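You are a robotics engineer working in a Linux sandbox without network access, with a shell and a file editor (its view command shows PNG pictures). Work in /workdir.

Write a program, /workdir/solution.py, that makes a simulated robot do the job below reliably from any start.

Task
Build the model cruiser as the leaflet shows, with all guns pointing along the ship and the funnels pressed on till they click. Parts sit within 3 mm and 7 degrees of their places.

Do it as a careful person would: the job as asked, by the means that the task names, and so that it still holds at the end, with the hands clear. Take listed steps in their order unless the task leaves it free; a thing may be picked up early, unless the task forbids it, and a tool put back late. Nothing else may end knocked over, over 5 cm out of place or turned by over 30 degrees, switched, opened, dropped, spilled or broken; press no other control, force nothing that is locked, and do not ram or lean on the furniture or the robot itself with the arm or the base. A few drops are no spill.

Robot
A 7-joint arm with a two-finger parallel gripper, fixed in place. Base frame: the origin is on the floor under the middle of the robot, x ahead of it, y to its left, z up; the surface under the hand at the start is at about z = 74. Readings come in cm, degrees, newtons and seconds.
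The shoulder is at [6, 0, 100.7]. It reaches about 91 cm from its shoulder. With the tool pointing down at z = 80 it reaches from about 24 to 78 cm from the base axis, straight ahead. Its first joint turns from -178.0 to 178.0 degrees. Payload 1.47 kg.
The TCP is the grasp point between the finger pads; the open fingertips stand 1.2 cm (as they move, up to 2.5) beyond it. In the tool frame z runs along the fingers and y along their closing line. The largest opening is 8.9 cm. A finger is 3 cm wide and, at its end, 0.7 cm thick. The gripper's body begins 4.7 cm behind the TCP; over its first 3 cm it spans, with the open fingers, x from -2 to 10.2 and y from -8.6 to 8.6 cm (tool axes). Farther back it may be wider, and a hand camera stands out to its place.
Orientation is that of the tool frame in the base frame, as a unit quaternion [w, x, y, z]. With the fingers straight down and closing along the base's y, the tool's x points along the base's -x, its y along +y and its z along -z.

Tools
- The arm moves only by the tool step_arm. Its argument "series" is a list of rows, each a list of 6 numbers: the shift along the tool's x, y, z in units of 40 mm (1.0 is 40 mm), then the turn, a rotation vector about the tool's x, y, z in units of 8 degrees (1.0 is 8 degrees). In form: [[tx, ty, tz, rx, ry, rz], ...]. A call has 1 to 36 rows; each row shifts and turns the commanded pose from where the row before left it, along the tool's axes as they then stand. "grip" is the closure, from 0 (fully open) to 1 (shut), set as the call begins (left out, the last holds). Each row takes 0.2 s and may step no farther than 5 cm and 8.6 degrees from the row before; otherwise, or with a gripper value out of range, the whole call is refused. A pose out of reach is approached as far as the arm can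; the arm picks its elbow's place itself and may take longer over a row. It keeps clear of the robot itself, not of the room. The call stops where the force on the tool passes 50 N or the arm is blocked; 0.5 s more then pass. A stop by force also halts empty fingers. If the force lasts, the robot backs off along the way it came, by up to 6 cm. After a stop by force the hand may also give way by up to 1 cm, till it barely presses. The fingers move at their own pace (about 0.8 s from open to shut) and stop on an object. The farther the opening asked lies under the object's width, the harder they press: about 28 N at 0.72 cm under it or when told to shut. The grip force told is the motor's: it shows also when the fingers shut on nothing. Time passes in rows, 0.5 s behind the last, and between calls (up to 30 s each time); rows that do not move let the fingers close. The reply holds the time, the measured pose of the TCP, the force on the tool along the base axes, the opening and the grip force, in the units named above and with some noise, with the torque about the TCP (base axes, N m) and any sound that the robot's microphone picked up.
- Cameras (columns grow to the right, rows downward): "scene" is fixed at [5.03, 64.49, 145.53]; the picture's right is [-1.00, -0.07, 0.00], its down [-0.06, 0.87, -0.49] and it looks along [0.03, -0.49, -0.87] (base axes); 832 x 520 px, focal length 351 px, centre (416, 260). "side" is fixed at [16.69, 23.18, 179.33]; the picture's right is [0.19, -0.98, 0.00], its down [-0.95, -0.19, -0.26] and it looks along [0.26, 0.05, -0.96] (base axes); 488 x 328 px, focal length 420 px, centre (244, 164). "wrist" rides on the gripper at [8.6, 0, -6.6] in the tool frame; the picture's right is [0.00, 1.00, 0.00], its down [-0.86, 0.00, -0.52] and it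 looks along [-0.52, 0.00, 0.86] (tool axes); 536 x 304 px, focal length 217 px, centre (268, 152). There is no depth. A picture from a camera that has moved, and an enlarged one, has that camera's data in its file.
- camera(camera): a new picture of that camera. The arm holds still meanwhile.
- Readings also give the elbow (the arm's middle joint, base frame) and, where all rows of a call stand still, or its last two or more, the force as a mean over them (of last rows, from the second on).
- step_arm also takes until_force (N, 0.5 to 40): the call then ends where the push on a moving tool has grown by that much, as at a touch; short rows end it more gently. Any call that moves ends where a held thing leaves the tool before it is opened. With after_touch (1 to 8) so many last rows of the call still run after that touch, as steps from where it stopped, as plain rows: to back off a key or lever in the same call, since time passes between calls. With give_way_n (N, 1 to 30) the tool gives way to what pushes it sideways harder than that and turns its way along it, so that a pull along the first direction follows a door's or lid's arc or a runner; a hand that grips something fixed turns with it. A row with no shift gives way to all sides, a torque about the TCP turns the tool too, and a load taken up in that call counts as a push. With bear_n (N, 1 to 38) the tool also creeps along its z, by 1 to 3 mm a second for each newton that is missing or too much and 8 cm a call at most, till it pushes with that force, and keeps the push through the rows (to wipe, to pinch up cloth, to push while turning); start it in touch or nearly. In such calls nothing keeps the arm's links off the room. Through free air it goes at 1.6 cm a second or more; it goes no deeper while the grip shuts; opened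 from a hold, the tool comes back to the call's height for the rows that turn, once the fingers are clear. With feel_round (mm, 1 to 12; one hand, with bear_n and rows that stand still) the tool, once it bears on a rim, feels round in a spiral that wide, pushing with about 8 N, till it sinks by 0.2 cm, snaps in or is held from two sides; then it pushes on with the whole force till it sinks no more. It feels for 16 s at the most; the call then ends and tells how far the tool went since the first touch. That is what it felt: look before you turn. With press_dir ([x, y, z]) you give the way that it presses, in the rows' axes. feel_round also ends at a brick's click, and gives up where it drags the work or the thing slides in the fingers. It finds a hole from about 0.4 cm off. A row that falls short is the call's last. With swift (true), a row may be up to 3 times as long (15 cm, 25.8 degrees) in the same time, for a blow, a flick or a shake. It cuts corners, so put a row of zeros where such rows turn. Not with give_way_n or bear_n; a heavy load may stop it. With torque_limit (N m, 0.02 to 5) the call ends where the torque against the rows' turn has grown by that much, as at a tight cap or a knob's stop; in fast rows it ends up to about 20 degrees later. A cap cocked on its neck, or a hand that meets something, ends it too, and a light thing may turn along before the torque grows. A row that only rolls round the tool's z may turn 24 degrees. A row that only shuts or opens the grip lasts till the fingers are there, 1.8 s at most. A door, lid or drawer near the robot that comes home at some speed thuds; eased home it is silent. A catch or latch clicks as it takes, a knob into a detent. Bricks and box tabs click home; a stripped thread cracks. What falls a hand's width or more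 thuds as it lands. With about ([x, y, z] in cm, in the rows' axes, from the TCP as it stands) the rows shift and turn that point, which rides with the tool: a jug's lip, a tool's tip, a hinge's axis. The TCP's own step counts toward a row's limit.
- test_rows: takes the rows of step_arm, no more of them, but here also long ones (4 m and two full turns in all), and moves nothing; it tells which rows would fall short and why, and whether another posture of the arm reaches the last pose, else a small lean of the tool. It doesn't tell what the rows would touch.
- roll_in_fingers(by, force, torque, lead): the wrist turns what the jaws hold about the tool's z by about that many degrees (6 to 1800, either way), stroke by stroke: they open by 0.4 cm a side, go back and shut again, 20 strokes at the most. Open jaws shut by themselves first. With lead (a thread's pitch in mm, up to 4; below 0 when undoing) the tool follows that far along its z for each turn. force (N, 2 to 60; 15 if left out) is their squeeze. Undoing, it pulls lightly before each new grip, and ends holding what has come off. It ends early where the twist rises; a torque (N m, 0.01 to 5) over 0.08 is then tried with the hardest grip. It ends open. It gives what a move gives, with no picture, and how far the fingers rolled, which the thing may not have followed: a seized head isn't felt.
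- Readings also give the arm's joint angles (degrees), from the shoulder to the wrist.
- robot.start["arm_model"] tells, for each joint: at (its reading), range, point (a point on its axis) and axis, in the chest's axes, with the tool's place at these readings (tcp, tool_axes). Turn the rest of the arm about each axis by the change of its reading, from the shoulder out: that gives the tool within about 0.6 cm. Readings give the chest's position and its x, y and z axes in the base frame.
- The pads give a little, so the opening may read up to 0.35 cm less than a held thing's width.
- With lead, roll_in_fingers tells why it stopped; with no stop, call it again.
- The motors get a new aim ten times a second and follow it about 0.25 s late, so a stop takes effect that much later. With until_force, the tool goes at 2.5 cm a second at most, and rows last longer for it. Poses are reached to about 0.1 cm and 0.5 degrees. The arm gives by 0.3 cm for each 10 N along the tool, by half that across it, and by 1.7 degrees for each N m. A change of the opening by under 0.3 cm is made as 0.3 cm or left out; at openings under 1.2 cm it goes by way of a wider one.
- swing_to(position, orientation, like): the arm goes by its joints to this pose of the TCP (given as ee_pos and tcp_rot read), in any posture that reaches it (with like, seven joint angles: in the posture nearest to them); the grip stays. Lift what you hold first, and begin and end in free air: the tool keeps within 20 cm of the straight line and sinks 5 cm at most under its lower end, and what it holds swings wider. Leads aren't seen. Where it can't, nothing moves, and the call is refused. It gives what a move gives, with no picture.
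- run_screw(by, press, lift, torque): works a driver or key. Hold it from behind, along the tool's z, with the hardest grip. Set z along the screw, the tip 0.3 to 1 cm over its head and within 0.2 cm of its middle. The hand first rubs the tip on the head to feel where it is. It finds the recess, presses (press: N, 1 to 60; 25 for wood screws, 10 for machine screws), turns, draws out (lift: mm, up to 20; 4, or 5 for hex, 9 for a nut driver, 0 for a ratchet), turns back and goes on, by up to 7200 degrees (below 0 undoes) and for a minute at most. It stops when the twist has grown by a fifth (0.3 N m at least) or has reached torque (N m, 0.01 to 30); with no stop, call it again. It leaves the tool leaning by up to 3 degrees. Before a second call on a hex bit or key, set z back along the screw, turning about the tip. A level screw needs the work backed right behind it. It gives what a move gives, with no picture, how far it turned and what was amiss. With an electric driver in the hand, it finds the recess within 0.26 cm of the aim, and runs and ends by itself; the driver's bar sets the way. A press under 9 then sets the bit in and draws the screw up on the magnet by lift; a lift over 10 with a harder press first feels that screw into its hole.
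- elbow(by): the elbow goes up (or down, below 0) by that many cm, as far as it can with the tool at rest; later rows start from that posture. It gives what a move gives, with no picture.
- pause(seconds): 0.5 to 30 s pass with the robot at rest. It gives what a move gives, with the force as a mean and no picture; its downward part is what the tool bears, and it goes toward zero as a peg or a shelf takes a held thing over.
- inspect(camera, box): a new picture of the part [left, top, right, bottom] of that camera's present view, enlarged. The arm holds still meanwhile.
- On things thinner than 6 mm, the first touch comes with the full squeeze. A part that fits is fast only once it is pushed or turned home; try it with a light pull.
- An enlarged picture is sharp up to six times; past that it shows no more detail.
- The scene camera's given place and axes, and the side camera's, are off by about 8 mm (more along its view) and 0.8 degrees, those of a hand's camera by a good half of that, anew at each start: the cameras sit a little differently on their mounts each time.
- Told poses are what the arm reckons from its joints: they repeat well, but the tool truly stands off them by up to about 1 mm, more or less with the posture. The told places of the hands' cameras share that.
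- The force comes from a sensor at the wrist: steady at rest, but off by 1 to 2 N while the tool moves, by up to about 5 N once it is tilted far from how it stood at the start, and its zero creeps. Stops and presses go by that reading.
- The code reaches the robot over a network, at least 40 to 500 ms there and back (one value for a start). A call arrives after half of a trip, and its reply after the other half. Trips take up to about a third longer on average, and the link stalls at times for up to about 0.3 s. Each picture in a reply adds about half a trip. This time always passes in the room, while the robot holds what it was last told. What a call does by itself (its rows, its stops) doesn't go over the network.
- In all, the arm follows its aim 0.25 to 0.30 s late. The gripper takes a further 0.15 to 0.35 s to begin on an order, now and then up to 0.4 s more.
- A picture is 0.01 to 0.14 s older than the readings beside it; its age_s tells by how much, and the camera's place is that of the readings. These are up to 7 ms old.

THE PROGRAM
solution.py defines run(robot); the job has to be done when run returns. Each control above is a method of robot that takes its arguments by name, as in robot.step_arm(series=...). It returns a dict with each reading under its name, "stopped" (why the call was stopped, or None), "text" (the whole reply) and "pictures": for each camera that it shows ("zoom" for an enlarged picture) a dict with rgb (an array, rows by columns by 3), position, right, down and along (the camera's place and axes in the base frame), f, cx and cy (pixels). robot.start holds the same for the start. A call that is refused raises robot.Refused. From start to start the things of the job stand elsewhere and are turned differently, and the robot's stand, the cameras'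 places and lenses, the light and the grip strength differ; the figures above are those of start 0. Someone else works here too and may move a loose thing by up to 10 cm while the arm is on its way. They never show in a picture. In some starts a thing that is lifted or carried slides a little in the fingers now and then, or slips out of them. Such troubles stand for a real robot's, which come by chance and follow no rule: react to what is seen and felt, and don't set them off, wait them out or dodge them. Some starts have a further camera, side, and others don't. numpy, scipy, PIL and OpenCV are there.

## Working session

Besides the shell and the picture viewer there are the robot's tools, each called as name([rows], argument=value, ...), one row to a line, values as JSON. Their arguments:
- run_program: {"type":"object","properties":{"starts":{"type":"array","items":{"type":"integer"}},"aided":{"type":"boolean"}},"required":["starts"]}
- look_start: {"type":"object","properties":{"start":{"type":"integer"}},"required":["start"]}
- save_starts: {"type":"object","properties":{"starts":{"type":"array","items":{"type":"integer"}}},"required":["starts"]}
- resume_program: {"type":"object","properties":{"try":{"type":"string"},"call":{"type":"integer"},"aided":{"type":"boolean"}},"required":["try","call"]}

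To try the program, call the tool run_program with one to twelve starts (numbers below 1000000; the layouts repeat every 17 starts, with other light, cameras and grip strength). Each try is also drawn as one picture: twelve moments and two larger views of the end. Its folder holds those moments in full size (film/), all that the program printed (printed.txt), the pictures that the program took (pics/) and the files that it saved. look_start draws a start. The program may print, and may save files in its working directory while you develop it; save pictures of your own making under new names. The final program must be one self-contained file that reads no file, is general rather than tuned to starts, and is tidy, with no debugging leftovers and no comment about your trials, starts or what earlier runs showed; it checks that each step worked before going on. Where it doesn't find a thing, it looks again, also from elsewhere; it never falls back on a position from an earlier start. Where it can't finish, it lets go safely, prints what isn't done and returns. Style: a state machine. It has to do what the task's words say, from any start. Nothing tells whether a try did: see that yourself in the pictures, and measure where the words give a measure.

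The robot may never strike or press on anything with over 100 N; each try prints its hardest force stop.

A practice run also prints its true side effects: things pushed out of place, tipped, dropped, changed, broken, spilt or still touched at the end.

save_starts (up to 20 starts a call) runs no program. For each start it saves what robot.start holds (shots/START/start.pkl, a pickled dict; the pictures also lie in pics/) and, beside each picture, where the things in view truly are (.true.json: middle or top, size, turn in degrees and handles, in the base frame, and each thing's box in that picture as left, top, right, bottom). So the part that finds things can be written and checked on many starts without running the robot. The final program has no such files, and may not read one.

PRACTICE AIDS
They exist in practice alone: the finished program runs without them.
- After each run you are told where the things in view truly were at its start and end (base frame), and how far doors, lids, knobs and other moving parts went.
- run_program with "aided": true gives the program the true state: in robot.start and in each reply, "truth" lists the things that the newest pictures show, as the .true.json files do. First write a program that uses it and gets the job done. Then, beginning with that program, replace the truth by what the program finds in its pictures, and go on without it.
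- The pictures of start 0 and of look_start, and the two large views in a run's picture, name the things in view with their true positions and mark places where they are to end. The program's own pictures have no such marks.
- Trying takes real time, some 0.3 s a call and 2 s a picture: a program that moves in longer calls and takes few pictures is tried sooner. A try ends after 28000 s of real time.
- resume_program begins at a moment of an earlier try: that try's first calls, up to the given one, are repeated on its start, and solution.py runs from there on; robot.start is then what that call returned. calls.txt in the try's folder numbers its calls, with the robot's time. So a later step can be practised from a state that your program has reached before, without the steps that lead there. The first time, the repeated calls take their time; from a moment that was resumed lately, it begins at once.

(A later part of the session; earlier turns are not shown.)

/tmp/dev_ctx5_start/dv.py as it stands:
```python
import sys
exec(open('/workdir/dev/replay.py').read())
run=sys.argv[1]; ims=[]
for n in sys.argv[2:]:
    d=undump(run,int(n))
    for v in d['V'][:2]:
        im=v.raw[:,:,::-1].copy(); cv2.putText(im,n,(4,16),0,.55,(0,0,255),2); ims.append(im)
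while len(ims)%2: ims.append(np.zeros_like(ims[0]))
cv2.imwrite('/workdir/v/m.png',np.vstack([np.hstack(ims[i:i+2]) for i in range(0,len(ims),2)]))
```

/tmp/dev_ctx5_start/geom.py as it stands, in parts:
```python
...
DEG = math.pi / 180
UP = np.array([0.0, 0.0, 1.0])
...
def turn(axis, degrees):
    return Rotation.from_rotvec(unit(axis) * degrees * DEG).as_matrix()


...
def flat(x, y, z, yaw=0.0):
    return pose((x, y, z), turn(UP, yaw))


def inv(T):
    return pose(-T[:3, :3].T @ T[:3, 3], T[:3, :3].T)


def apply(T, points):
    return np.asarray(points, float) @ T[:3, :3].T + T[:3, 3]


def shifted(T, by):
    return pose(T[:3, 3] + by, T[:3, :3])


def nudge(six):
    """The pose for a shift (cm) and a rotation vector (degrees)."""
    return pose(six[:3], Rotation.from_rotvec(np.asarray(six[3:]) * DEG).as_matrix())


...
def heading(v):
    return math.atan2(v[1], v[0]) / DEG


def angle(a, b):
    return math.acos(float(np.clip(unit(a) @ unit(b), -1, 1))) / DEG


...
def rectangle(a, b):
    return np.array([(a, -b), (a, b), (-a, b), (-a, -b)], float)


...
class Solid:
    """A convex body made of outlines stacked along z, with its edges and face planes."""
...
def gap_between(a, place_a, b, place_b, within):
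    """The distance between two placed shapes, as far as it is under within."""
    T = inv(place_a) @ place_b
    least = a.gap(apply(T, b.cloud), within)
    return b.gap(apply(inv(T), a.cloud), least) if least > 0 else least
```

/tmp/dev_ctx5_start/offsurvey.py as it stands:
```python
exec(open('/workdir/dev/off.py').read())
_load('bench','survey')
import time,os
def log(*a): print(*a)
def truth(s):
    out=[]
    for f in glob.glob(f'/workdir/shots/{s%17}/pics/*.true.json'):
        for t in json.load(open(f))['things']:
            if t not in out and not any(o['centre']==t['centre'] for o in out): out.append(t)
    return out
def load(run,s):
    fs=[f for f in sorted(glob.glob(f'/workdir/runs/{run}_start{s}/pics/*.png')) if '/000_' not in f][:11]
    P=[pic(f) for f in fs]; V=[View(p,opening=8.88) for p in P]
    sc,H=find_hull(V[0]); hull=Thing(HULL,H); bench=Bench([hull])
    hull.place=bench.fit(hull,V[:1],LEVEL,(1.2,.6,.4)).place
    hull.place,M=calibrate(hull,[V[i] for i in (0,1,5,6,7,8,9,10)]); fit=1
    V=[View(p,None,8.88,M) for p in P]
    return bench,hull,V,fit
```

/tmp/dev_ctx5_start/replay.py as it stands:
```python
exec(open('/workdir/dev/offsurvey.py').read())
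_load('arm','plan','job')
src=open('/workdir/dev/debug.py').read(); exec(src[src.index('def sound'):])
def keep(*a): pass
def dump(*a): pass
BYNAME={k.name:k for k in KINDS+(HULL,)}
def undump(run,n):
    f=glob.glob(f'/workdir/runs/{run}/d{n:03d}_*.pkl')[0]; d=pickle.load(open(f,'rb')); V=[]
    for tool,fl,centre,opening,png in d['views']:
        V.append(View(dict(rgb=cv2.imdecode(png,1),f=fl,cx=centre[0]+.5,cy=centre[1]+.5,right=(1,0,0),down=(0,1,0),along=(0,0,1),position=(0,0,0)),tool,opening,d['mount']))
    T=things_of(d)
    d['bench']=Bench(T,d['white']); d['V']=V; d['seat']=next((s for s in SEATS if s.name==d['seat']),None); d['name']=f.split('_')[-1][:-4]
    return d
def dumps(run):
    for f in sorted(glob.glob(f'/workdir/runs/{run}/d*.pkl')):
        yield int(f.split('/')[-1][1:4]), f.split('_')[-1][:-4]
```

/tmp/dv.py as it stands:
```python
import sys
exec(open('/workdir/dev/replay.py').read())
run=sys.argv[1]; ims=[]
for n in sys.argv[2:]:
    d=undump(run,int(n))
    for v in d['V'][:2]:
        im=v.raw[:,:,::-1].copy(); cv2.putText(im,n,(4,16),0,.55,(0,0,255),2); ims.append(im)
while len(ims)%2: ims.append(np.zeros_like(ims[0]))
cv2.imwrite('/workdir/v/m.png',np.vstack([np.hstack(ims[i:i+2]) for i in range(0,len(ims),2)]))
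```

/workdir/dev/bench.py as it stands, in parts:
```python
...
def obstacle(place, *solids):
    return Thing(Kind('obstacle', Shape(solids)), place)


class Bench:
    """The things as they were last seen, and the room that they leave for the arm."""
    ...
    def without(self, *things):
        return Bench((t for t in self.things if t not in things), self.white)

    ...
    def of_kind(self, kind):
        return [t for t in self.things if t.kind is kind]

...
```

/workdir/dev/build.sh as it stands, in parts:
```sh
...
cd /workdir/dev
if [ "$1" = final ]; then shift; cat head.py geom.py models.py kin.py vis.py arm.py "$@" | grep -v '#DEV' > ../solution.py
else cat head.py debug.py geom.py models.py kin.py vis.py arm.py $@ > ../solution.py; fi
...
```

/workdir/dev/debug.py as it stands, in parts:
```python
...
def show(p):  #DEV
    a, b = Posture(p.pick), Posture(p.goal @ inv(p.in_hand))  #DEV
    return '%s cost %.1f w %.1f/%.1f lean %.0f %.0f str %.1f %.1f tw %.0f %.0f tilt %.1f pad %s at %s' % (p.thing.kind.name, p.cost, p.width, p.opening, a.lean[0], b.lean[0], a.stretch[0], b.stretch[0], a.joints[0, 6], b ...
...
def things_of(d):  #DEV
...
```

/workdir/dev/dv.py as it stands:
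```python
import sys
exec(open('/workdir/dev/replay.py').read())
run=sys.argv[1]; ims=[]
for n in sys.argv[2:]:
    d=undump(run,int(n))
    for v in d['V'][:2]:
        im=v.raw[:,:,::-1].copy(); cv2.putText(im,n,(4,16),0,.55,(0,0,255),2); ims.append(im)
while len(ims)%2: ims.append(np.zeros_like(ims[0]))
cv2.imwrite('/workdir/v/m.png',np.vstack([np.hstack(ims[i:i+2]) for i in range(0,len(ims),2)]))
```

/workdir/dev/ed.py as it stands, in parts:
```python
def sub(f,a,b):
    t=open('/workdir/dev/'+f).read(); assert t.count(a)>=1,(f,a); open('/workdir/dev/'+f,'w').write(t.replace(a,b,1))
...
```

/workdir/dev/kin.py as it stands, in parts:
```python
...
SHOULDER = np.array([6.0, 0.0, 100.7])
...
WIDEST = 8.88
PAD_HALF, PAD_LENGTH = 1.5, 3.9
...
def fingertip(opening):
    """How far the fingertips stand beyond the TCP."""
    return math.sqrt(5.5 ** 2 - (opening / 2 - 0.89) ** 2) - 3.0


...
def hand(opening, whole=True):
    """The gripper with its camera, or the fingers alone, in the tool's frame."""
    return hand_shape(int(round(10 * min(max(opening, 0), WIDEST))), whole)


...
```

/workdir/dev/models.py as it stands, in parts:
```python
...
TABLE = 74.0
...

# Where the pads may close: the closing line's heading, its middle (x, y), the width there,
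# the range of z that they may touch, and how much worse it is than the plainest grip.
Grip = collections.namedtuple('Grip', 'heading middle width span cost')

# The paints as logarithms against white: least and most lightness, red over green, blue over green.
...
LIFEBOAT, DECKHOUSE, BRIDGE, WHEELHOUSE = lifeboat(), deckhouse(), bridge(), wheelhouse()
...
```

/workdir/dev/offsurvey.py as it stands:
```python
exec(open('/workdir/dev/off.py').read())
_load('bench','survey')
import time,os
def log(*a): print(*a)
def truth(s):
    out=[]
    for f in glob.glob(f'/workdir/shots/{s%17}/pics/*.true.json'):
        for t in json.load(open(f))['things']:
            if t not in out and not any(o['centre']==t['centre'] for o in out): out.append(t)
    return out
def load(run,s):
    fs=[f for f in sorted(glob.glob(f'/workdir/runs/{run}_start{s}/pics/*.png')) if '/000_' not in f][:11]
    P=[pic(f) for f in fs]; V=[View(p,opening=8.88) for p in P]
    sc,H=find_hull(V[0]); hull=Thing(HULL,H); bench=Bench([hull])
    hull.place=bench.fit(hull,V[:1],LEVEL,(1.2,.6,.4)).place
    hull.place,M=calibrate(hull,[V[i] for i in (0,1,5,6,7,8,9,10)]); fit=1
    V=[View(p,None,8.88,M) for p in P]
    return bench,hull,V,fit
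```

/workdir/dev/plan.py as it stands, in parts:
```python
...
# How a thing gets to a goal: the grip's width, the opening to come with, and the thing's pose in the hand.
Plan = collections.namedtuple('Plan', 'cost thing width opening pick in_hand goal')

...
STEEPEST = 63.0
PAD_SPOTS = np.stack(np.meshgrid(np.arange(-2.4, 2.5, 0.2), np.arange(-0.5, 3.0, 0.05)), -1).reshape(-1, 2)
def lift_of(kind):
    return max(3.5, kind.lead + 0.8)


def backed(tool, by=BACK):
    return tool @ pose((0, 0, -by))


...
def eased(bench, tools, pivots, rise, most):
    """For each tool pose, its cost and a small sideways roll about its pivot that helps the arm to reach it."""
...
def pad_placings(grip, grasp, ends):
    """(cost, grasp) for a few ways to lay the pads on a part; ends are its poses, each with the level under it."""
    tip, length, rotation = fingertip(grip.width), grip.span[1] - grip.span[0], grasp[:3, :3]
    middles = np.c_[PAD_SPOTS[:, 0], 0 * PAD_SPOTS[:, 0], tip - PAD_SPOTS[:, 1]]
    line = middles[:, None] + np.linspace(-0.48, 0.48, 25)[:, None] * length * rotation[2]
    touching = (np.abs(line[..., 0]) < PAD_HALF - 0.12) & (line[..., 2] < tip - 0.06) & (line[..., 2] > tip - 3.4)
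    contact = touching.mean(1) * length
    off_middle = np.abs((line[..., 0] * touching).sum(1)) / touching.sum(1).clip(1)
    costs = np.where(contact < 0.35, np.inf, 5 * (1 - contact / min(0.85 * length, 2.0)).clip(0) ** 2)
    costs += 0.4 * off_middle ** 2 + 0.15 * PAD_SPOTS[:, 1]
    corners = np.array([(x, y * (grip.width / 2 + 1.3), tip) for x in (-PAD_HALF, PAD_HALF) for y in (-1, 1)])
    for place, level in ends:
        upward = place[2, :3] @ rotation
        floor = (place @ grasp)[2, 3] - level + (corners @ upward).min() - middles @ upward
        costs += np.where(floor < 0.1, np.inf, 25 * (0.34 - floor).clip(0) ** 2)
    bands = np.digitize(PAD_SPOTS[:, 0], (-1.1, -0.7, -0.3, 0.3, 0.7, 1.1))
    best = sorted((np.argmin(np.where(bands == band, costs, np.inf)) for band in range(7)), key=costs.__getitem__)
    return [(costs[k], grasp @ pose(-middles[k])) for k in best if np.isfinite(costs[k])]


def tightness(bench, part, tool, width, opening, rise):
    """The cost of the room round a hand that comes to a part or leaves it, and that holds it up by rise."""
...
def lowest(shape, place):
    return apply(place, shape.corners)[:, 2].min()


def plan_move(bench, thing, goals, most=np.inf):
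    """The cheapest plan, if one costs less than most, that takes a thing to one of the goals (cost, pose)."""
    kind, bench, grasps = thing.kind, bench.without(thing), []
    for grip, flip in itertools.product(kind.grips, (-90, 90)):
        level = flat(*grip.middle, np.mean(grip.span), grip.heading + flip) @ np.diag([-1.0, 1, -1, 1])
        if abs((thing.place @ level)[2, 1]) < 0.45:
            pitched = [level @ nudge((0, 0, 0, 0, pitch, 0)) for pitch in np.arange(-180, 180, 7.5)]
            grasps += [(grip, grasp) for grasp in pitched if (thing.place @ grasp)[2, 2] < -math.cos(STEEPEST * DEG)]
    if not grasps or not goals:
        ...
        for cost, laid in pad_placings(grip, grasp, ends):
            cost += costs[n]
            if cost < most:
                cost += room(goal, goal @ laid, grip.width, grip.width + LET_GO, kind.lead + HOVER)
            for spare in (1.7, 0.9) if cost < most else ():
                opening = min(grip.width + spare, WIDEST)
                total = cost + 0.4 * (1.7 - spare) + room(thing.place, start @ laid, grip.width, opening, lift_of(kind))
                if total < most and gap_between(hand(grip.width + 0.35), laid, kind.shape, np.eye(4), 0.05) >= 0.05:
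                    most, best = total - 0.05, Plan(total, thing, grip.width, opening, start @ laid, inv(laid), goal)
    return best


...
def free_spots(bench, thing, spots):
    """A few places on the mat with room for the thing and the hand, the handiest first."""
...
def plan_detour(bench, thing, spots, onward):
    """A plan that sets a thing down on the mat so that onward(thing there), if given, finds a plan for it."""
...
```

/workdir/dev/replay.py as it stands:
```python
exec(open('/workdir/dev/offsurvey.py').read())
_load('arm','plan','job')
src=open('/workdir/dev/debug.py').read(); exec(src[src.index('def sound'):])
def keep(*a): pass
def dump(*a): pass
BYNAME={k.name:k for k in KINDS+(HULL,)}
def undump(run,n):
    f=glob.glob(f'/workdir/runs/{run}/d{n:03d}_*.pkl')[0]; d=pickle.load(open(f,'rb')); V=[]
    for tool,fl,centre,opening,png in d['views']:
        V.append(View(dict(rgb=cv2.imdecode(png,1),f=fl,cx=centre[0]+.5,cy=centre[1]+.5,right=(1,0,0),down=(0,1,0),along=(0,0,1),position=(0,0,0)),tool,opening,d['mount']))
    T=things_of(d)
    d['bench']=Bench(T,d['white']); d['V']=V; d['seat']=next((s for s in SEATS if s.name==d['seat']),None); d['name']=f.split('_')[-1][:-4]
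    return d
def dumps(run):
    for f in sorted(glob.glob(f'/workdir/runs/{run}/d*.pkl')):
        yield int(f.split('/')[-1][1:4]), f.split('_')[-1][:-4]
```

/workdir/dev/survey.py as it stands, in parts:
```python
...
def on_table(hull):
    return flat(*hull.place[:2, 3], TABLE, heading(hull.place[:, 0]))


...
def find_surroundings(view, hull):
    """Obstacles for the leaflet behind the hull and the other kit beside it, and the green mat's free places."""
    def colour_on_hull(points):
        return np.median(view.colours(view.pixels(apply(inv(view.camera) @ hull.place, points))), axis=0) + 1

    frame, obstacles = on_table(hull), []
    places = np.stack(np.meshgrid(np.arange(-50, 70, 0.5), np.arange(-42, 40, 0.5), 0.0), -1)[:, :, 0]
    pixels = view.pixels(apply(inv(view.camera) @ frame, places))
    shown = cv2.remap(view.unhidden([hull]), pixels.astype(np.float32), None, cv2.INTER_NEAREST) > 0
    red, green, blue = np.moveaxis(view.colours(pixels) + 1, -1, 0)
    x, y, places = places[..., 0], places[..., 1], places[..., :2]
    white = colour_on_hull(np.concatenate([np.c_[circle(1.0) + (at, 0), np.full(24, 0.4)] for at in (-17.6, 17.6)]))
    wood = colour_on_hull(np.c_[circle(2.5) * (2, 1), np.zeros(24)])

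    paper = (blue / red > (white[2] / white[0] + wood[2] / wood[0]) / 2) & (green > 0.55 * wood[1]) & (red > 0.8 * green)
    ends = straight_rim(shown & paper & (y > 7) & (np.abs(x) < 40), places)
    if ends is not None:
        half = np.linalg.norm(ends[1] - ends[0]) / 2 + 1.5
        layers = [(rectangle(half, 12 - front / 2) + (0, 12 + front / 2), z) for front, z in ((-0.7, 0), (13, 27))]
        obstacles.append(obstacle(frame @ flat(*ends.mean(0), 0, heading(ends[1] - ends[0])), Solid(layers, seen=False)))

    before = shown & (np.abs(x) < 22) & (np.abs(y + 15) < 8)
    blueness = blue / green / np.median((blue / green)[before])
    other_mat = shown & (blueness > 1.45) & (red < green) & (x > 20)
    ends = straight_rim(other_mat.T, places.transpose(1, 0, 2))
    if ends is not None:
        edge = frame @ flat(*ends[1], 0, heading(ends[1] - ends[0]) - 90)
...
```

View /workdir/v/m.png

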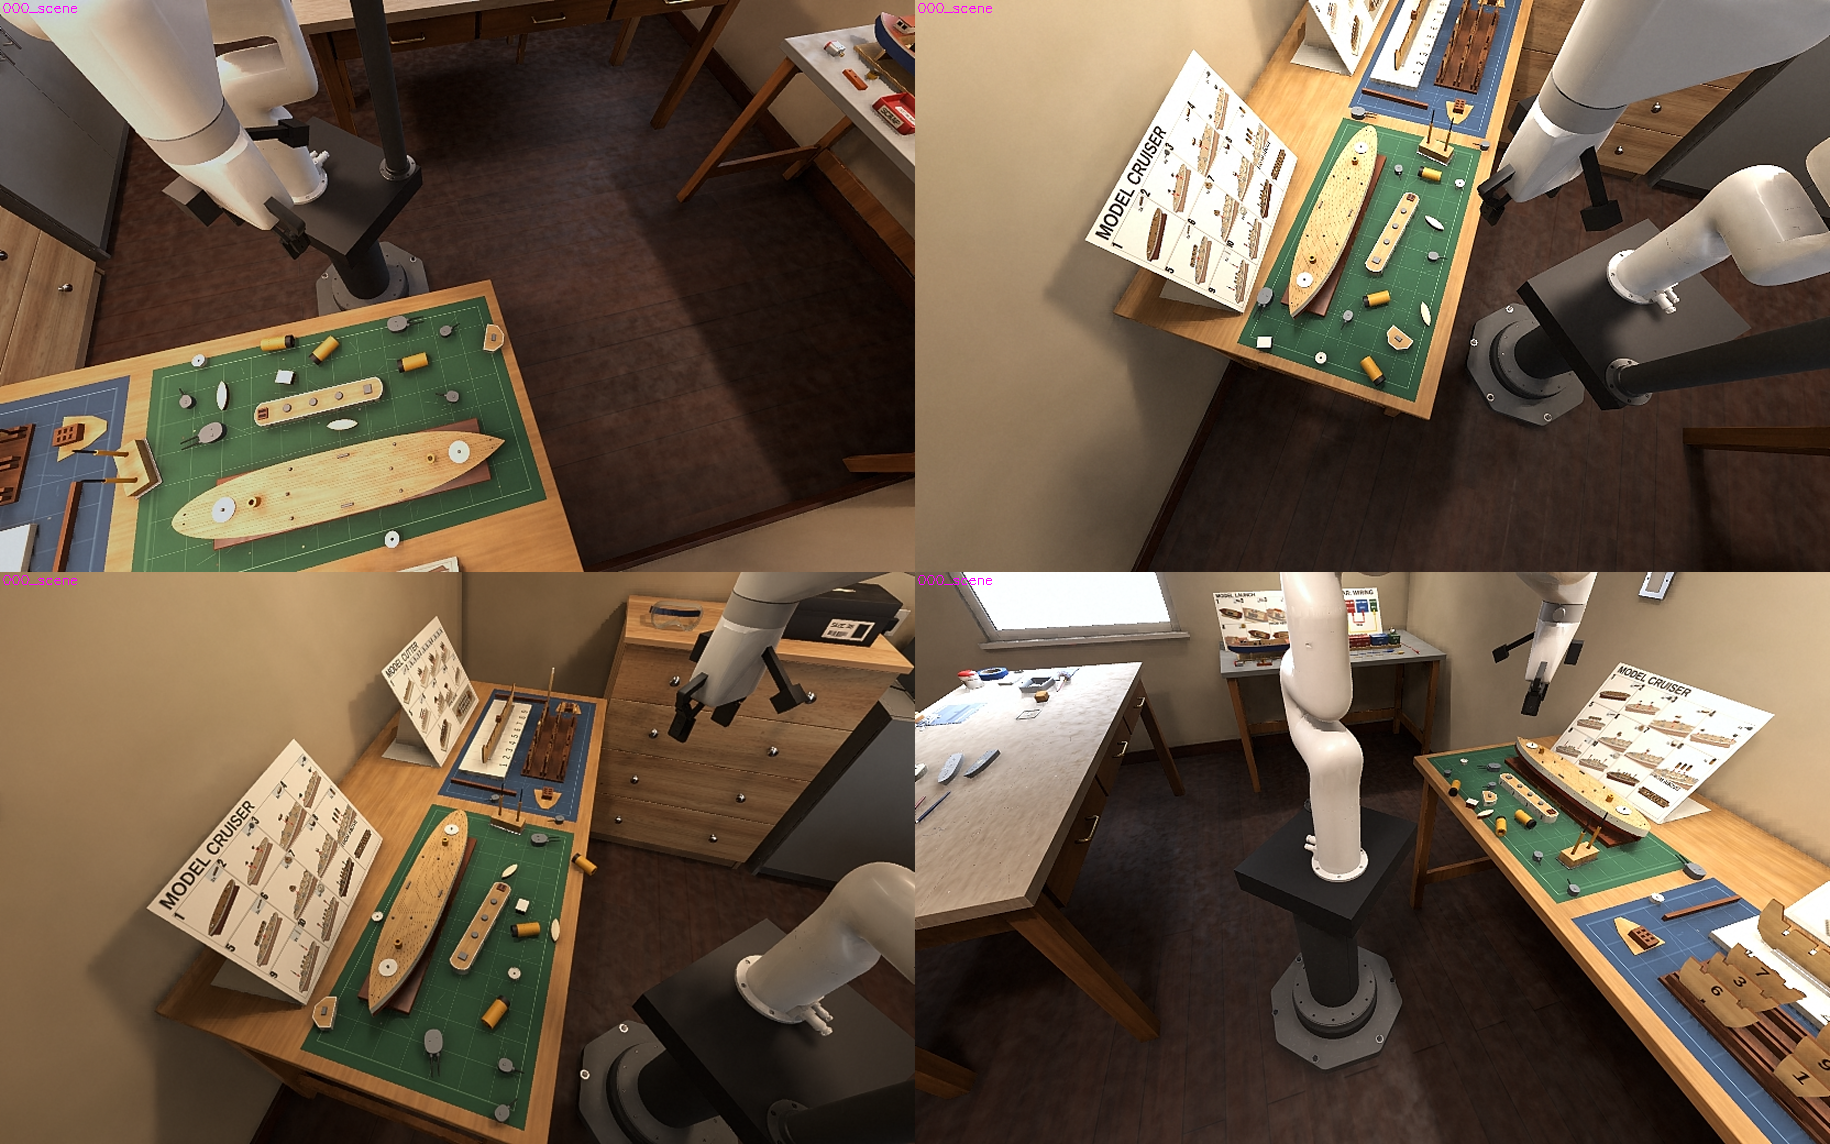

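```bash
cd /workdir; cat > /tmp/l3.py <<'E'
exec(open('/workdir/dev/replay.py').read())
def load_c(s,c):
    d=pickle.load(open(f'/workdir/runs/025_start{s}/c{c:04d}.pkl','rb')); b=Bench(things_of(d),d['white']); return b,d['spots']
def blockers(bench,tool,opening):
    out={}
    for t in bench.things:
        g=gap_between(hand(opening),tool,t.shape,t.place,0.3)
        if g<0.08: out[t.kind.name]=round(float(g),2)
    z=apply(tool,hand(opening).corners)[:,2].min()-TABLE
    if z<0.08: out['table']=round(z,2)
    return out
def diag(bench,thing):
    kind,bench,grasps=thing.kind,bench.without(thing),[]
    for grip, flip in itertools.product(kind.grips, (-90, 90)):
        level = flat(*grip.middle, np.mean(grip.span), grip.heading + flip) @ np.diag([-1.0, 1, -1, 1])
        if abs((thing.place @ level)[2, 1]) < 0.45:
            pitched = [(p,level @ nudge((0, 0, 0, 0, p, 0))) for p in np.arange(-180, 180, 7.5)]
            grasps += [(grip, flip,p,grasp) for p,grasp in pitched if (thing.place @ grasp)[2, 2] < -math.cos(STEEPEST * DEG)]
    rough = np.array([backed(g[3], 2.0) for g in grasps]); anchors = apply(thing.place, [g[3][:3, 3] for g in grasps])
    costs,rolls=eased(bench, thing.place @ rough, anchors, lift_of(kind), 10.0)
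    n=0
    for (grip,flip,p,grasp),c,roll in zip(grasps,costs,rolls):
        if np.isfinite(c):
            start=roll@thing.place
            pl=pad_placings(grip,grasp,[(start,lowest(kind.shape,thing.place))])
            res=[tightness(bench,thing,start@laid,grip.width,grip.width+.9,lift_of(kind)) for _,laid in pl]
            n+=1
            if n<28: print('  ',grip.heading,flip,p,'roll %.0f'%angle(roll[:3,2],UP),'c %.1f'%c,'pads',len(pl),np.round(res,1), blockers(bench,start@pl[0][1],grip.width+.9) if pl else '')
for s,c,name in ((28,60,'twin turret'),(31,40,'bridge'),(33,35,'lifeboat')):
    b,spots=load_c(s,c); H=on_table(b.hull)
    t=max((t for t in b.things if t.kind.name==name),key=lambda t:apply(inv(H),t.middle)[1])
    print(s,name,np.linalg.norm((t.middle-SHOULDER)[:2])); diag(b,t)
E
python3 /tmp/l3.py
```

```text
28 twin turret 81.19443095259683
   0 -90 22.5 roll 5 c 4.7 pads 4 [inf inf inf inf] {'hull': -0.06}
   0 -90 30.0 roll 0 c 1.8 pads 5 [inf inf inf inf inf] {'hull': -0.9}
   0 -90 37.5 roll 0 c 3.2 pads 4 [inf inf inf inf] {'hull': -1.46}
   0 90 -37.5 roll 0 c 3.2 pads 4 [inf inf inf inf] {'hull': -0.9}
   0 90 -30.0 roll 0 c 1.8 pads 5 [inf inf inf inf inf] {'hull': -0.26}
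   0 90 -22.5 roll 5 c 5.2 pads 4 [inf inf inf inf] {'hull': -1.04}
   64 -90 22.5 roll 10 c 5.9 pads 4 [inf inf inf inf] {'hull': -0.92}
   64 -90 30.0 roll 5 c 4.6 pads 4 [inf inf inf inf] {'hull': -1.07}
   64 -90 37.5 roll 0 c 2.8 pads 4 [inf inf inf inf] {'hull': -1.26}
   64 -90 45.0 roll 0 c 3.0 pads 3 [inf inf inf] {'hull': -2.05}
   64 -90 52.5 roll 0 c 3.9 pads 3 [inf inf inf] {'hull': -2.94}
   64 -90 60.0 roll 0 c 5.4 pads 3 [inf inf inf] {'hull': -4.04}
   64 90 -60.0 roll 0 c 5.4 pads 3 [inf inf inf] {'hull': -2.86, 'table': np.float64(-3.67)}
   64 90 -52.5 roll 0 c 3.9 pads 3 [inf inf inf] {'hull': -2.05, 'table': np.float64(-2.08)}
   64 90 -45.0 roll 0 c 3.0 pads 3 [inf inf inf] {'hull': -1.75, 'table': np.float64(-0.42)}
   64 90 -37.5 roll 0 c 2.8 pads 4 [inf inf inf inf] {'hull': -1.26}
   64 90 -30.0 roll 5 c 4.6 pads 4 [inf inf inf inf] {'hull': -1.07}
   64 90 -22.5 roll 10 c 5.9 pads 4 [inf inf inf inf] {'hull': -0.96}
31 bridge 80.97442538136939
   90 -90 22.5 roll 0 c 1.6 pads 6 [inf 0.  inf 0.2 0.2 0.2] {}
   90 -90 30.0 roll 0 c 2.5 pads 5 [inf inf inf inf inf] {'hull': -0.18}
33 lifeboat 78.20140916862228
   90 -90 -52.5 roll 0 c 4.5 pads 2 [inf inf] {'hull': -1.91, 'table': np.float64(-2.1)}
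   90 -90 -45.0 roll 0 c 3.1 pads 2 [inf inf] {'hull': -1.74, 'table': np.float64(-0.48)}
   90 -90 -37.5 roll 0 c 2.2 pads 3 [inf inf inf] {'hull': -1.27}
   90 -90 -30.0 roll 0 c 1.4 pads 3 [inf inf inf] {'hull': -1.18}
   90 -90 -22.5 roll 0 c 1.5 pads 4 [inf inf inf inf] {'hull': -0.91}
   90 -90 -15.0 roll 5 c 4.4 pads 4 [inf inf inf inf] {'hull': -0.84}
   90 90 15.0 roll 5 c 4.4 pads 4 [inf inf inf inf] {'hull': -0.84}
   90 90 22.5 roll 0 c 1.5 pads 4 [inf inf inf inf] {'hull': -0.91}
   90 90 30.0 roll 0 c 1.4 pads 3 [inf inf inf] {'hull': -1.18}
   90 90 37.5 roll 0 c 2.2 pads 3 [inf inf inf] {'hull': -1.27}
   90 90 45.0 roll 0 c 3.1 pads 2 [inf inf] {'hull': -1.9}
   90 90 52.5 roll 0 c 4.5 pads 2 [inf inf] {'hull': -3.17}
   0 -90 -60.0 roll 0 c 5.1 pads 2 [inf inf] {'hull': -3.35, 'table': np.float64(-3.86)}
   0 -90 -52.5 roll 0 c 3.8 pads 2 [inf inf] {'hull': -2.11, 'table': np.float64(-2.27)}
   0 -90 -45.0 roll 0 c 2.9 pads 2 [inf inf] {'hull': -2.08, 'table': np.float64(-0.68)}
   0 -90 -37.5 roll 0 c 2.5 pads 3 [inf inf inf] {'hull': -1.78}
   0 -90 -30.0 roll 0 c 2.6 pads 3 [inf inf inf] {'hull': -1.3}
   0 -90 -22.5 roll 5 c 4.3 pads 2 [inf inf] {'hull': -1.37}
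   0 -90 -15.0 roll 10 c 5.3 pads 0 [] 
   0 90 15.0 roll 10 c 5.3 pads 0 [] 
   0 90 22.5 roll 5 c 4.3 pads 2 [inf inf] {'hull': -1.01}
   0 90 30.0 roll 0 c 2.6 pads 3 [inf inf inf] {'hull': -1.42}
   0 90 37.5 roll 0 c 2.5 pads 3 [inf inf inf] {'hull': -2.11}
   0 90 45.0 roll 0 c 2.9 pads 2 [inf inf] {'hull': -2.16}
   0 90 52.5 roll 0 c 3.8 pads 2 [inf inf] {'hull': -3.32}
   0 90 60.0 roll 0 c 5.1 pads 2 [inf inf] {'hull': -4.23}
```

```bash
cd /workdir; dev/lg 025_start31 'GIVEN|PLAN|NO|MISS' | cut -c1-150 | tail -12; grep -n "STATE CHOOSE" runs/025_start31/log.txt | tail -9; cat > /tmp/l4.py <<'E'
exec(open('/tmp/l3.py').read().split('for s,c,name')[0])
b,spots=load_c(31,251); t=b.of_kind(BRIDGE)[0]; print([x.seat.name for x in b.things if x.seat]); diag(b,t)
t0=time.time(); p=plan_detour(b,t,spots,None); print(p and show(p),time.time()-t0)
E
python3 /tmp/l4.py
```

```text
PLAN lifeboat cost 2.2 w 1.6/2.5 lean 0 0 str 32.2 62.9 tw 83 92 tilt 0.0 pad [-0.4  0.   2.8] at [34.1  28.08 74.7 ] True
PLAN twin turret cost 0.7 w 3.0/4.7 lean 7 7 str 54.7 61.6 tw 84 101 tilt 0.0 pad [0.3 0.  2.9] at [24.54 59.61 74.85] True
PLAN twin turret cost 0.3 w 3.0/4.7 lean 0 0 str 45.1 61.3 tw -47 -103 tilt 0.0 pad [0.4 0.  2.8] at [55.7  14.86 74.86] True
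PLAN deckhouse cost 4.0 w 5.9/7.6 lean 0 0 str 46.8 59.8 tw 15 3 tilt 0.0 pad [-0.   1.3  4.3] at [41.86 40.6  75.37] True
GIVEN UP bridge
PLAN funnel cost 5.9 w 2.4/4.1 lean 38 53 str 50.7 59.8 tw 2 118 tilt 0.0 pad [-1.7 -0.   3.8] at [45.04 11.77 75.21] True
PLAN funnel cost 6.2 w 2.4/4.1 lean 30 60 str 51.4 57.6 tw -13 -123 tilt 0.0 pad [-2.1 -0.   3.5] at [36.86 33.54 75.2 ] True
PLAN funnel cost 7.2 w 2.4/4.1 lean 38 52 str 38.6 58.7 tw 51 -119 tilt 0.0 pad [-1.7 -0.   3.8] at [25.5  47.28 75.2 ] True
PLAN mast cost 0.5 w 0.7/2.4 lean 7 7 str 55.3 59.9 tw -52 -51 tilt 0.0 pad [-0.9  0.   8.7] at [67.17 21.05 80.44] True
PLAN mast cost 0.4 w 0.7/2.4 lean 0 0 str 52.8 61.3 tw -18 -99 tilt 0.0 pad [ 0.  -0.   8.7] at [63.24 18.26 80.46] True
PLAN lookout tub cost 0.7 w 2.1/3.8 lean 8 7 str 41.3 60.1 tw -131 -35 tilt 0.0 pad [-0.5 -0.   3. ] at [30.05 40.51 74.63] True
GIVEN UP aft lookout tub
545:  35.7 STATE CHOOSE bridge 251
598:  39.6 STATE CHOOSE fore funnel 277
649:  42.4 STATE CHOOSE middle funnel 301
707:  45.7 STATE CHOOSE aft funnel 332
758:  49.1 STATE CHOOSE fore mast 358
807:  52.0 STATE CHOOSE aft mast 382
859:  65.1 STATE CHOOSE fore lookout tub 408
861: 124.4 STATE CHOOSE aft lookout tub 408
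934: 132.1 STATE CHOOSE  419
['fore small turret, port', 'fore small turret, starboard', 'aft small turret, port', 'aft small turret, starboard', 'port lifeboat', 'starboard lifeboat', 'fore twin turret', 'aft twin turret', 'deckhouse']
   90 -90 22.5 roll 0 c 1.6 pads 6 [inf inf inf inf inf inf] {}
   90 -90 30.0 roll 0 c 2.5 pads 5 [inf inf inf inf inf] {'hull': -0.18, 'twin turret': -1.25}
None 2.428985357284546
```

```bash
cd /workdir; grep -n "SLID" -B22 -A12 runs/025_start29/log.txt | cut -c1-170 | tail -60; python3 dev/dv.py 025_start29 14 15
```

```text
317-  20.3    kept 18
318-  20.3 STATE GRASP port lifeboat 144
319-  20.3    . [60.97 -1.52 79.34] w 3.27 0.1 F [0.3 0.  0.7] j [  7.  29.  -9. 109.   6.  43.   3.]  
320-  20.3    . [60.86 -1.55 76.79] w 3.27 0.1 F [ 0.3 -0.2  0.5] j [  7.  31.  -9. 110.   7.  40.   3.]  
321-  20.3    . [60.85 -1.54 76.79] w 1.56 24.8 F [ 0.2 -0.3  0.5] j [  7.  31.  -9. 110.   7.  40.   3.]  
322-  20.3 GRIP 1.56 1.6 24.8 [ 0.01 -0.02 -0.  ]
323-  20.3    . [60.83 -1.52 80.36] w 1.56 24.3 F [ 0.3 -0.1  0.3] j [  7.  27. -10. 109.   6.  44.   4.]  
324-  20.3 STATE CARRY port lifeboat 148
325-  20.4    . [52.62 35.91 87.51] w 1.56 24.1 F [ 0.5 -0.3  1. ] j [ 22.  29.  18.  95. -10.  58. -91.]  
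326-  20.4 STATE ALIGN port lifeboat 149
327-  20.4    . [52.61 35.87 87.55] w 1.56 24.3 F [0.5 0.1 0.6] j [ 22.  29.  18.  95. -10.  58. -91.]  
328-  20.4    dump 14
329-  20.8 HELD lifeboat 0.722 [ 0.02  0.02  0.06  0.17 -1.45 -0.04 -0.01]
330-  21.1 SHIP 0.85 [ 0.05 -0.   -0.02 -0.16 -0.01  0.02 -0.  ]
331-  21.2 BASE 0.926 [-0.01  0.    0.    0.04 -0.   -0.06 -0.01]
332-  21.2    kept 19
333-  21.2 ERROR 0.167 [-0.1  -0.13  2.77 -0.08  1.16 -0.04]
334-  21.2    . [52.48 35.8  84.72] w 1.56 24.5 F [ 0.1 -0.1  0.4] j [ 22.  31.  18.  97. -10.  54. -92.]  
335-  21.2 STATE ALIGN port lifeboat 153
336-  21.2    . [52.48 35.79 84.74] w 1.56 24.7 F [ 0.1 -0.4  0.6] j [ 22.  31.  18.  97. -10.  54. -92.]  
337-  21.2    dump 15
338-  25.0 HELD lifeboat 0.752 [ 0.75  0.03 -0.35 -1.25 20.16 -0.62 -0.01]
339:  25.0 SLID lifeboat [  0.69   0.09  -1.92   2.34 118.08  -4.21]
340-  25.0 STATE RETHINK port lifeboat 156
341-  25.1 STATE FINISH port lifeboat 156
342-  25.1    . [52.49 35.81 83.82] w 1.56 24.4 F [0.6 0.  0.2] j [ 22.  32.  18.  98. -10.  53. -91.] stopped in row 5: the force on the tool changed by as much as was a
343-  25.1    . [52.49 35.82 83.82] w 2.4 0.1 F [0.7 0.  0. ] j [ 22.  32.  18.  97. -10.  53. -91.]  
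344-  25.1    . [52.56 35.76 88.83] w 2.4 0.1 F [1.  0.3 0.3] j [ 21.  28.  19.  94.  -9.  59. -92.]  
345-  25.1    . [ 52.62  35.8  106.03] w 2.4 0.1 F [ 0.4 -0.2  0.2] j [ 23.  25.  21.  70.  -8.  86. -93.]  
346-  25.1    . [ 52.58  35.83 106.04] w 2.4 0.0 F [ 0.3 -0.2  0. ] j [ 36.  24.   2.  70.  -1.  86. -97.]  
```

View /workdir/v/m.png

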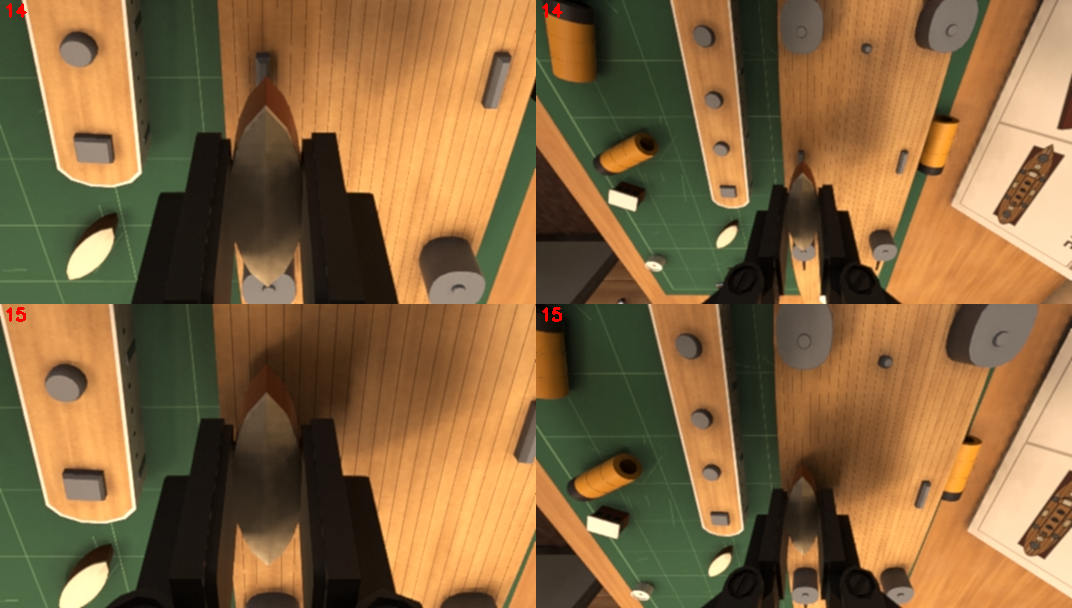

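```bash
cd /workdir; cp -r dev /tmp/dev_ctx6_start; cat dev/ed.py; cat > /tmp/e1.py <<'E'
exec(open('/workdir/dev/ed.py').read())
sub('models.py','''# Where the pads may close: the closing line's heading, its middle (x, y), the width there,
# the range of z that they may touch, and how much worse it is than the plainest grip.
Grip = collections.namedtuple('Grip', 'heading middle width span cost')''',
'''# Where the pads may close: the closing line's heading, its middle (x, y), the width there,
# the range of z that they may touch, and how much worse it is than the plainest grip.
# A rough grip is given in a frame of its own, and touches the part skew cm to either side of its line.
Grip = collections.namedtuple('Grip', 'heading middle width span cost skew frame', defaults=(0.0, np.eye(4)))''')
sub('survey.py','((-0.7, 0), (13, 27))','((-0.6, 0), (15, 26.5))')
sub('plan.py','''    tip, length, rotation = fingertip(grip.width), grip.span[1] - grip.span[0], grasp[:3, :3]
    middles = np.c_[PAD_SPOTS[:, 0], 0 * PAD_SPOTS[:, 0], tip - PAD_SPOTS[:, 1]]
    line = middles[:, None] + np.linspace(-0.48, 0.48, 25)[:, None] * length * rotation[2]
    touching = (np.abs(line[..., 0]) < PAD_HALF - 0.12) & (line[..., 2] < tip - 0.06) & (line[..., 2] > tip - 3.4)
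''','''    tip, length, rotation = fingertip(grip.width), grip.span[1] - grip.span[0], grasp[:3, :3]
    middles, upright = np.c_[PAD_SPOTS[:, 0], 0 * PAD_SPOTS[:, 0], tip - PAD_SPOTS[:, 1]], grip.frame[:3, 2] @ rotation
    line = middles[:, None] + np.linspace(-0.48, 0.48, 25)[:, None] * length * upright
    across, along = grip.skew * np.abs(upright[::-2])
    touching = ((np.abs(line[..., 0]) < PAD_HALF - 0.12 - across)
                & (line[..., 2] < tip - 0.06 - along) & (line[..., 2] > tip - 3.4))
''')
sub('plan.py','''def plan_move(bench, thing, goals, most=np.inf):''','''def as_it_lies(thing):
    """A thing's pose, shifted to stand over the origin."""
    return shifted(thing.place, -np.r_[thing.middle[:2], lowest(thing.shape, thing.place)])


def rough_grips(thing):
    """Grips from all sides on a thing as it lies; it may turn as the fingers close."""
    grips = []
    for way in range(0, 180, 8):
        x, y, z = apply(flat(0, 0, 0, -way) @ as_it_lies(thing), thing.shape.cloud).T
        ends = x < x.min() + 0.1, x > x.max() - 0.1
        sides, width = [y[end].mean() for end in ends], np.ptp(x)
        middle = turn(UP, way)[:2, :2] @ (x.min() + width / 2, np.mean(sides))
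        if width < WIDEST - 0.9:
            grips.append(Grip(way, middle, width, (0, min(z[end].max() for end in ends)), 6 * np.ptp(sides) / width,
                              min(np.ptp(sides) / 2, 0.7), inv(as_it_lies(thing))))
    return grips


def plan_move(bench, thing, goals, most=np.inf, rough=False):''')
sub('plan.py','''    for grip, flip in itertools.product(kind.grips, (-90, 90)):
        level = flat(''','''    for grip, flip in itertools.product(rough_grips(thing) if rough else kind.grips, (-90, 90)):
        level = grip.frame @ flat(''')
sub('plan.py',"Plan(total, thing, grip.width, opening, start @ laid, inv(laid), goal)","Plan(total, thing, grip.width, opening, start @ laid, inv(laid), goal, rough)")
sub('plan.py',"'cost thing width opening pick in_hand goal')","'cost thing width opening pick in_hand goal rough')")
open('/workdir/dev/plan.py','a').write('''def plan_aside(bench, thing, spots):
    """A plan that takes a thing to a free place on the mat, with a rough grip if no proper one reaches it."""
    goals = [(0.3 * k, flat(*spot, yaw) @ as_it_lies(thing))
             for k, spot in enumerate(free_spots(bench, thing, spots)[:2]) for yaw in range(0, 360, 45)]
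    return plan_detour(bench, thing, spots, None) or plan_move(bench, thing, goals, rough=True)


''')
E
python3 /tmp/e1.py; cat > /tmp/l5.py <<'E'
exec(open('/tmp/l3.py').read().split('for s,c,name')[0])
def releaf(b):
    o=[t for t in b.things if t.kind.name=='obstacle'][0]; half=o.shape.high[0]
    layers = [(rectangle(half, 12 - front / 2) + (0, 12 + front / 2), z) for front, z in ((-0.6, 0), (15, 26.5))]
    b.things[b.things.index(o)]=obstacle(o.place,Solid(layers,seen=False))
if __name__=='__main__':
  for s,c,name in ((27,53,'lookout tub'),(31,40,'lookout tub'),(28,60,'twin turret'),(31,40,'bridge'),(33,35,'lifeboat')):
    b,spots=load_c(s,c); H=on_table(b.hull); releaf(b)
    t=max((t for t in b.things if t.kind.name==name),key=lambda t:apply(inv(H),t.middle)[1])
    t0=time.time(); p=plan_aside(b,t,spots); print(s,name,p and (show(p),p.rough,heading((inv(H)@p.pick)[:3,1])),time.time()-t0)
E
python3 /tmp/l5.py
```

```text
def sub(f,a,b):
    t=open('/workdir/dev/'+f).read(); assert t.count(a)>=1,(f,a); open('/workdir/dev/'+f,'w').write(t.replace(a,b,1))
def between(f,a,b,new):
    s=open('/workdir/dev/'+f).read(); i=s.index(a); j=s.index(b,i) if b else len(s)
    open('/workdir/dev/'+f,'w').write(s[:i]+new+s[j:])
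27 lookout tub ('lookout tub cost 1.8 w 2.1/3.8 lean 15 15 str 63.6 42.4 tw 10 -129 tilt 0.0 pad [-1.2  0.   2.9] at [53.202 60.705 74.645]', array([[[-0.   ,  1.   ,  0.   , -0.   ],
        [ 0.5  ,  0.   , -0.866,  1.732],
        [-0.866,  0.   , -0.5  ,  1.725],
        [ 0.   ,  0.   ,  0.   ,  1.   ]],

       [[-0.   ,  1.   ,  0.   , -0.   ],
        [ 0.609,  0.   , -0.793,  1.587],
        [-0.793,  0.   , -0.609,  1.943],
        [ 0.   ,  0.   ,  0.   ,  1.   ]],

       [[-0.   ,  1.   ,  0.   , -0.   ],
        [ 0.707,  0.   , -0.707,  1.414],
        [-0.707,  0.   , -0.707,  2.139],
        [ 0.   ,  0.   ,  0.   ,  1.   ]],

       ...,

       [[ 0.183,  0.966,  0.183, -0.366],
        [ 0.683, -0.259,  0.683, -1.366],
        [ 0.707,  0.   , -0.707,  2.139],
        [ 0.   ,  0.   ,  0.   ,  1.   ]],

       [[ 0.158,  0.966,  0.205, -0.411],
        [ 0.588, -0.259,  0.766, -1.533],
        [ 0.793,  0.   , -0.609,  1.943],
        [ 0.   ,  0.   ,  0.   ,  1.   ]],

       [[ 0.129,  0.966,  0.224, -0.448],
        [ 0.483, -0.259,  0.837, -1.673],
        [ 0.866,  0.   , -0.5  ,  1.725],
        [ 0.   ,  0.   ,  0.   ,  1.   ]]], shape=(408, 4, 4)), 0.09285398227409561) 0.24716401100158691
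31 lookout tub ('lookout tub cost 1.5 w 2.1/3.8 lean 15 15 str 62.4 40.9 tw 8 -126 tilt 0.0 pad [-1.2  0.   2.9] at [53.698 58.799 74.614]', array([[[-0.   ,  1.   ,  0.   , -0.   ],
        [ 0.5  ,  0.   , -0.866,  1.732],
        [-0.866,  0.   , -0.5  ,  1.725],
        [ 0.   ,  0.   ,  0.   ,  1.   ]],

       [[-0.   ,  1.   ,  0.   , -0.   ],
        [ 0.609,  0.   , -0.793,  1.587],
        [-0.793,  0.   , -0.609,  1.943],
        [ 0.   ,  0.   ,  0.   ,  1.   ]],

       [[-0.   ,  1.   ,  0.   , -0.   ],
        [ 0.707,  0.   , -0.707,  1.414],
        [-0.707,  0.   , -0.707,  2.139],
        [ 0.   ,  0.   ,  0.   ,  1.   ]],

       ...,

       [[ 0.183,  0.966,  0.183, -0.366],
        [ 0.683, -0.259,  0.683, -1.366],
        [ 0.707,  0.   , -0.707,  2.139],
        [ 0.   ,  0.   ,  0.   ,  1.   ]],

       [[ 0.158,  0.966,  0.205, -0.411],
        [ 0.588, -0.259,  0.766, -1.533],
        [ 0.793,  0.   , -0.609,  1.943],
        [ 0.   ,  0.   ,  0.   ,  1.   ]],

       [[ 0.129,  0.966,  0.224, -0.448],
        [ 0.483, -0.259,  0.837, -1.673],
        [ 0.866,  0.   , -0.5  ,  1.725],
        [ 0.   ,  0.   ,  0.   ,  1.   ]]], shape=(408, 4, 4)), -0.2553718583454051) 0.17215633392333984
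28 twin turret None 15.858148336410522
31 bridge ('bridge cost 3.5 w 5.2/6.9 lean 23 23 str 63.9 40.7 tw 6 127 tilt 0.0 pad [-0.5  0.   3. ] at [39.302 73.809 75.03 ]', array([[[-0.   ,  1.   ,  0.   , -0.15 ],
        [ 0.5  ,  0.   , -0.866,  1.732],
        [-0.866,  0.   , -0.5  ,  1.795],
        [ 0.   ,  0.   ,  0.   ,  1.   ]],

       [[-0.   ,  1.   ,  0.   , -0.15 ],
        [ 0.609,  0.   , -0.793,  1.587],
        [-0.793,  0.   , -0.609,  2.013],
        [ 0.   ,  0.   ,  0.   ,  1.   ]],

       [[-0.   ,  1.   ,  0.   , -0.15 ],
        [ 0.707,  0.   , -0.707,  1.414],
        [-0.707,  0.   , -0.707,  2.209],
        [ 0.   ,  0.   ,  0.   ,  1.   ]],

       ...,

       [[ 0.707, -0.   ,  0.707, -1.014],
        [-0.   , -1.   , -0.   ,  0.   ],
        [ 0.707,  0.   , -0.707,  2.209],
        [ 0.   ,  0.   ,  0.   ,  1.   ]],

       [[ 0.609, -0.   ,  0.793, -1.187],
        [-0.   , -1.   , -0.   ,  0.   ],
        [ 0.793,  0.   , -0.609,  2.013],
        [ 0.   ,  0.   ,  0.   ,  1.   ]],

       [[ 0.5  , -0.   ,  0.866, -1.332],
        [-0.   , -1.   , -0.   ,  0.   ],
        [ 0.866,  0.   , -0.5  ,  1.795],
        [ 0.   ,  0.   ,  0.   ,  1.   ]]], shape=(68, 4, 4)), 16.836985610429515) 0.07277369499206543
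33 lifeboat ('lifeboat cost 11.1 w 3.5/5.2 lean 15 15 str 64.1 50.0 tw 5 -134 tilt 0.0 pad [-0.4 -0.   3. ] at [47.036 66.57  74.664]', array([[[ 0.498, -0.092, -0.863,  1.725],
        [-0.046, -0.996,  0.079, -0.159],
        [-0.866,  0.   , -0.5  ,  1.594],
        [ 0.   ,  0.   ,  0.   ,  1.   ]],

       [[ 0.606, -0.092, -0.79 ,  1.58 ],
        [-0.056, -0.996,  0.073, -0.145],
        [-0.794,  0.   , -0.608,  1.811],
        [ 0.   ,  0.   ,  0.   ,  1.   ]],

       [[ 0.704, -0.092, -0.704,  1.409],
        [-0.065, -0.996,  0.065, -0.129],
        [-0.707,  0.   , -0.707,  2.008],
        [ 0.   ,  0.   ,  0.   ,  1.   ]],

       ...,

       [[ 0.698, -0.161,  0.698, -1.379],
        [-0.114, -0.987, -0.114,  0.225],
        [ 0.707,  0.   , -0.707,  2.009],
        [ 0.   ,  0.   ,  0.   ,  1.   ]],

       [[ 0.601, -0.161,  0.783, -1.549],
        [-0.098, -0.987, -0.128,  0.252],
        [ 0.793,  0.   , -0.609,  1.813],
        [ 0.   ,  0.   ,  0.   ,  1.   ]],

       [[ 0.494, -0.161,  0.855, -1.693],
        [-0.08 , -0.987, -0.139,  0.276],
        [ 0.866,  0.   , -0.5  ,  1.595],
        [ 0.   ,  0.   ,  0.   ,  1.   ]]], shape=(782, 4, 4)), 8.96152127950161) 21.181121587753296
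```

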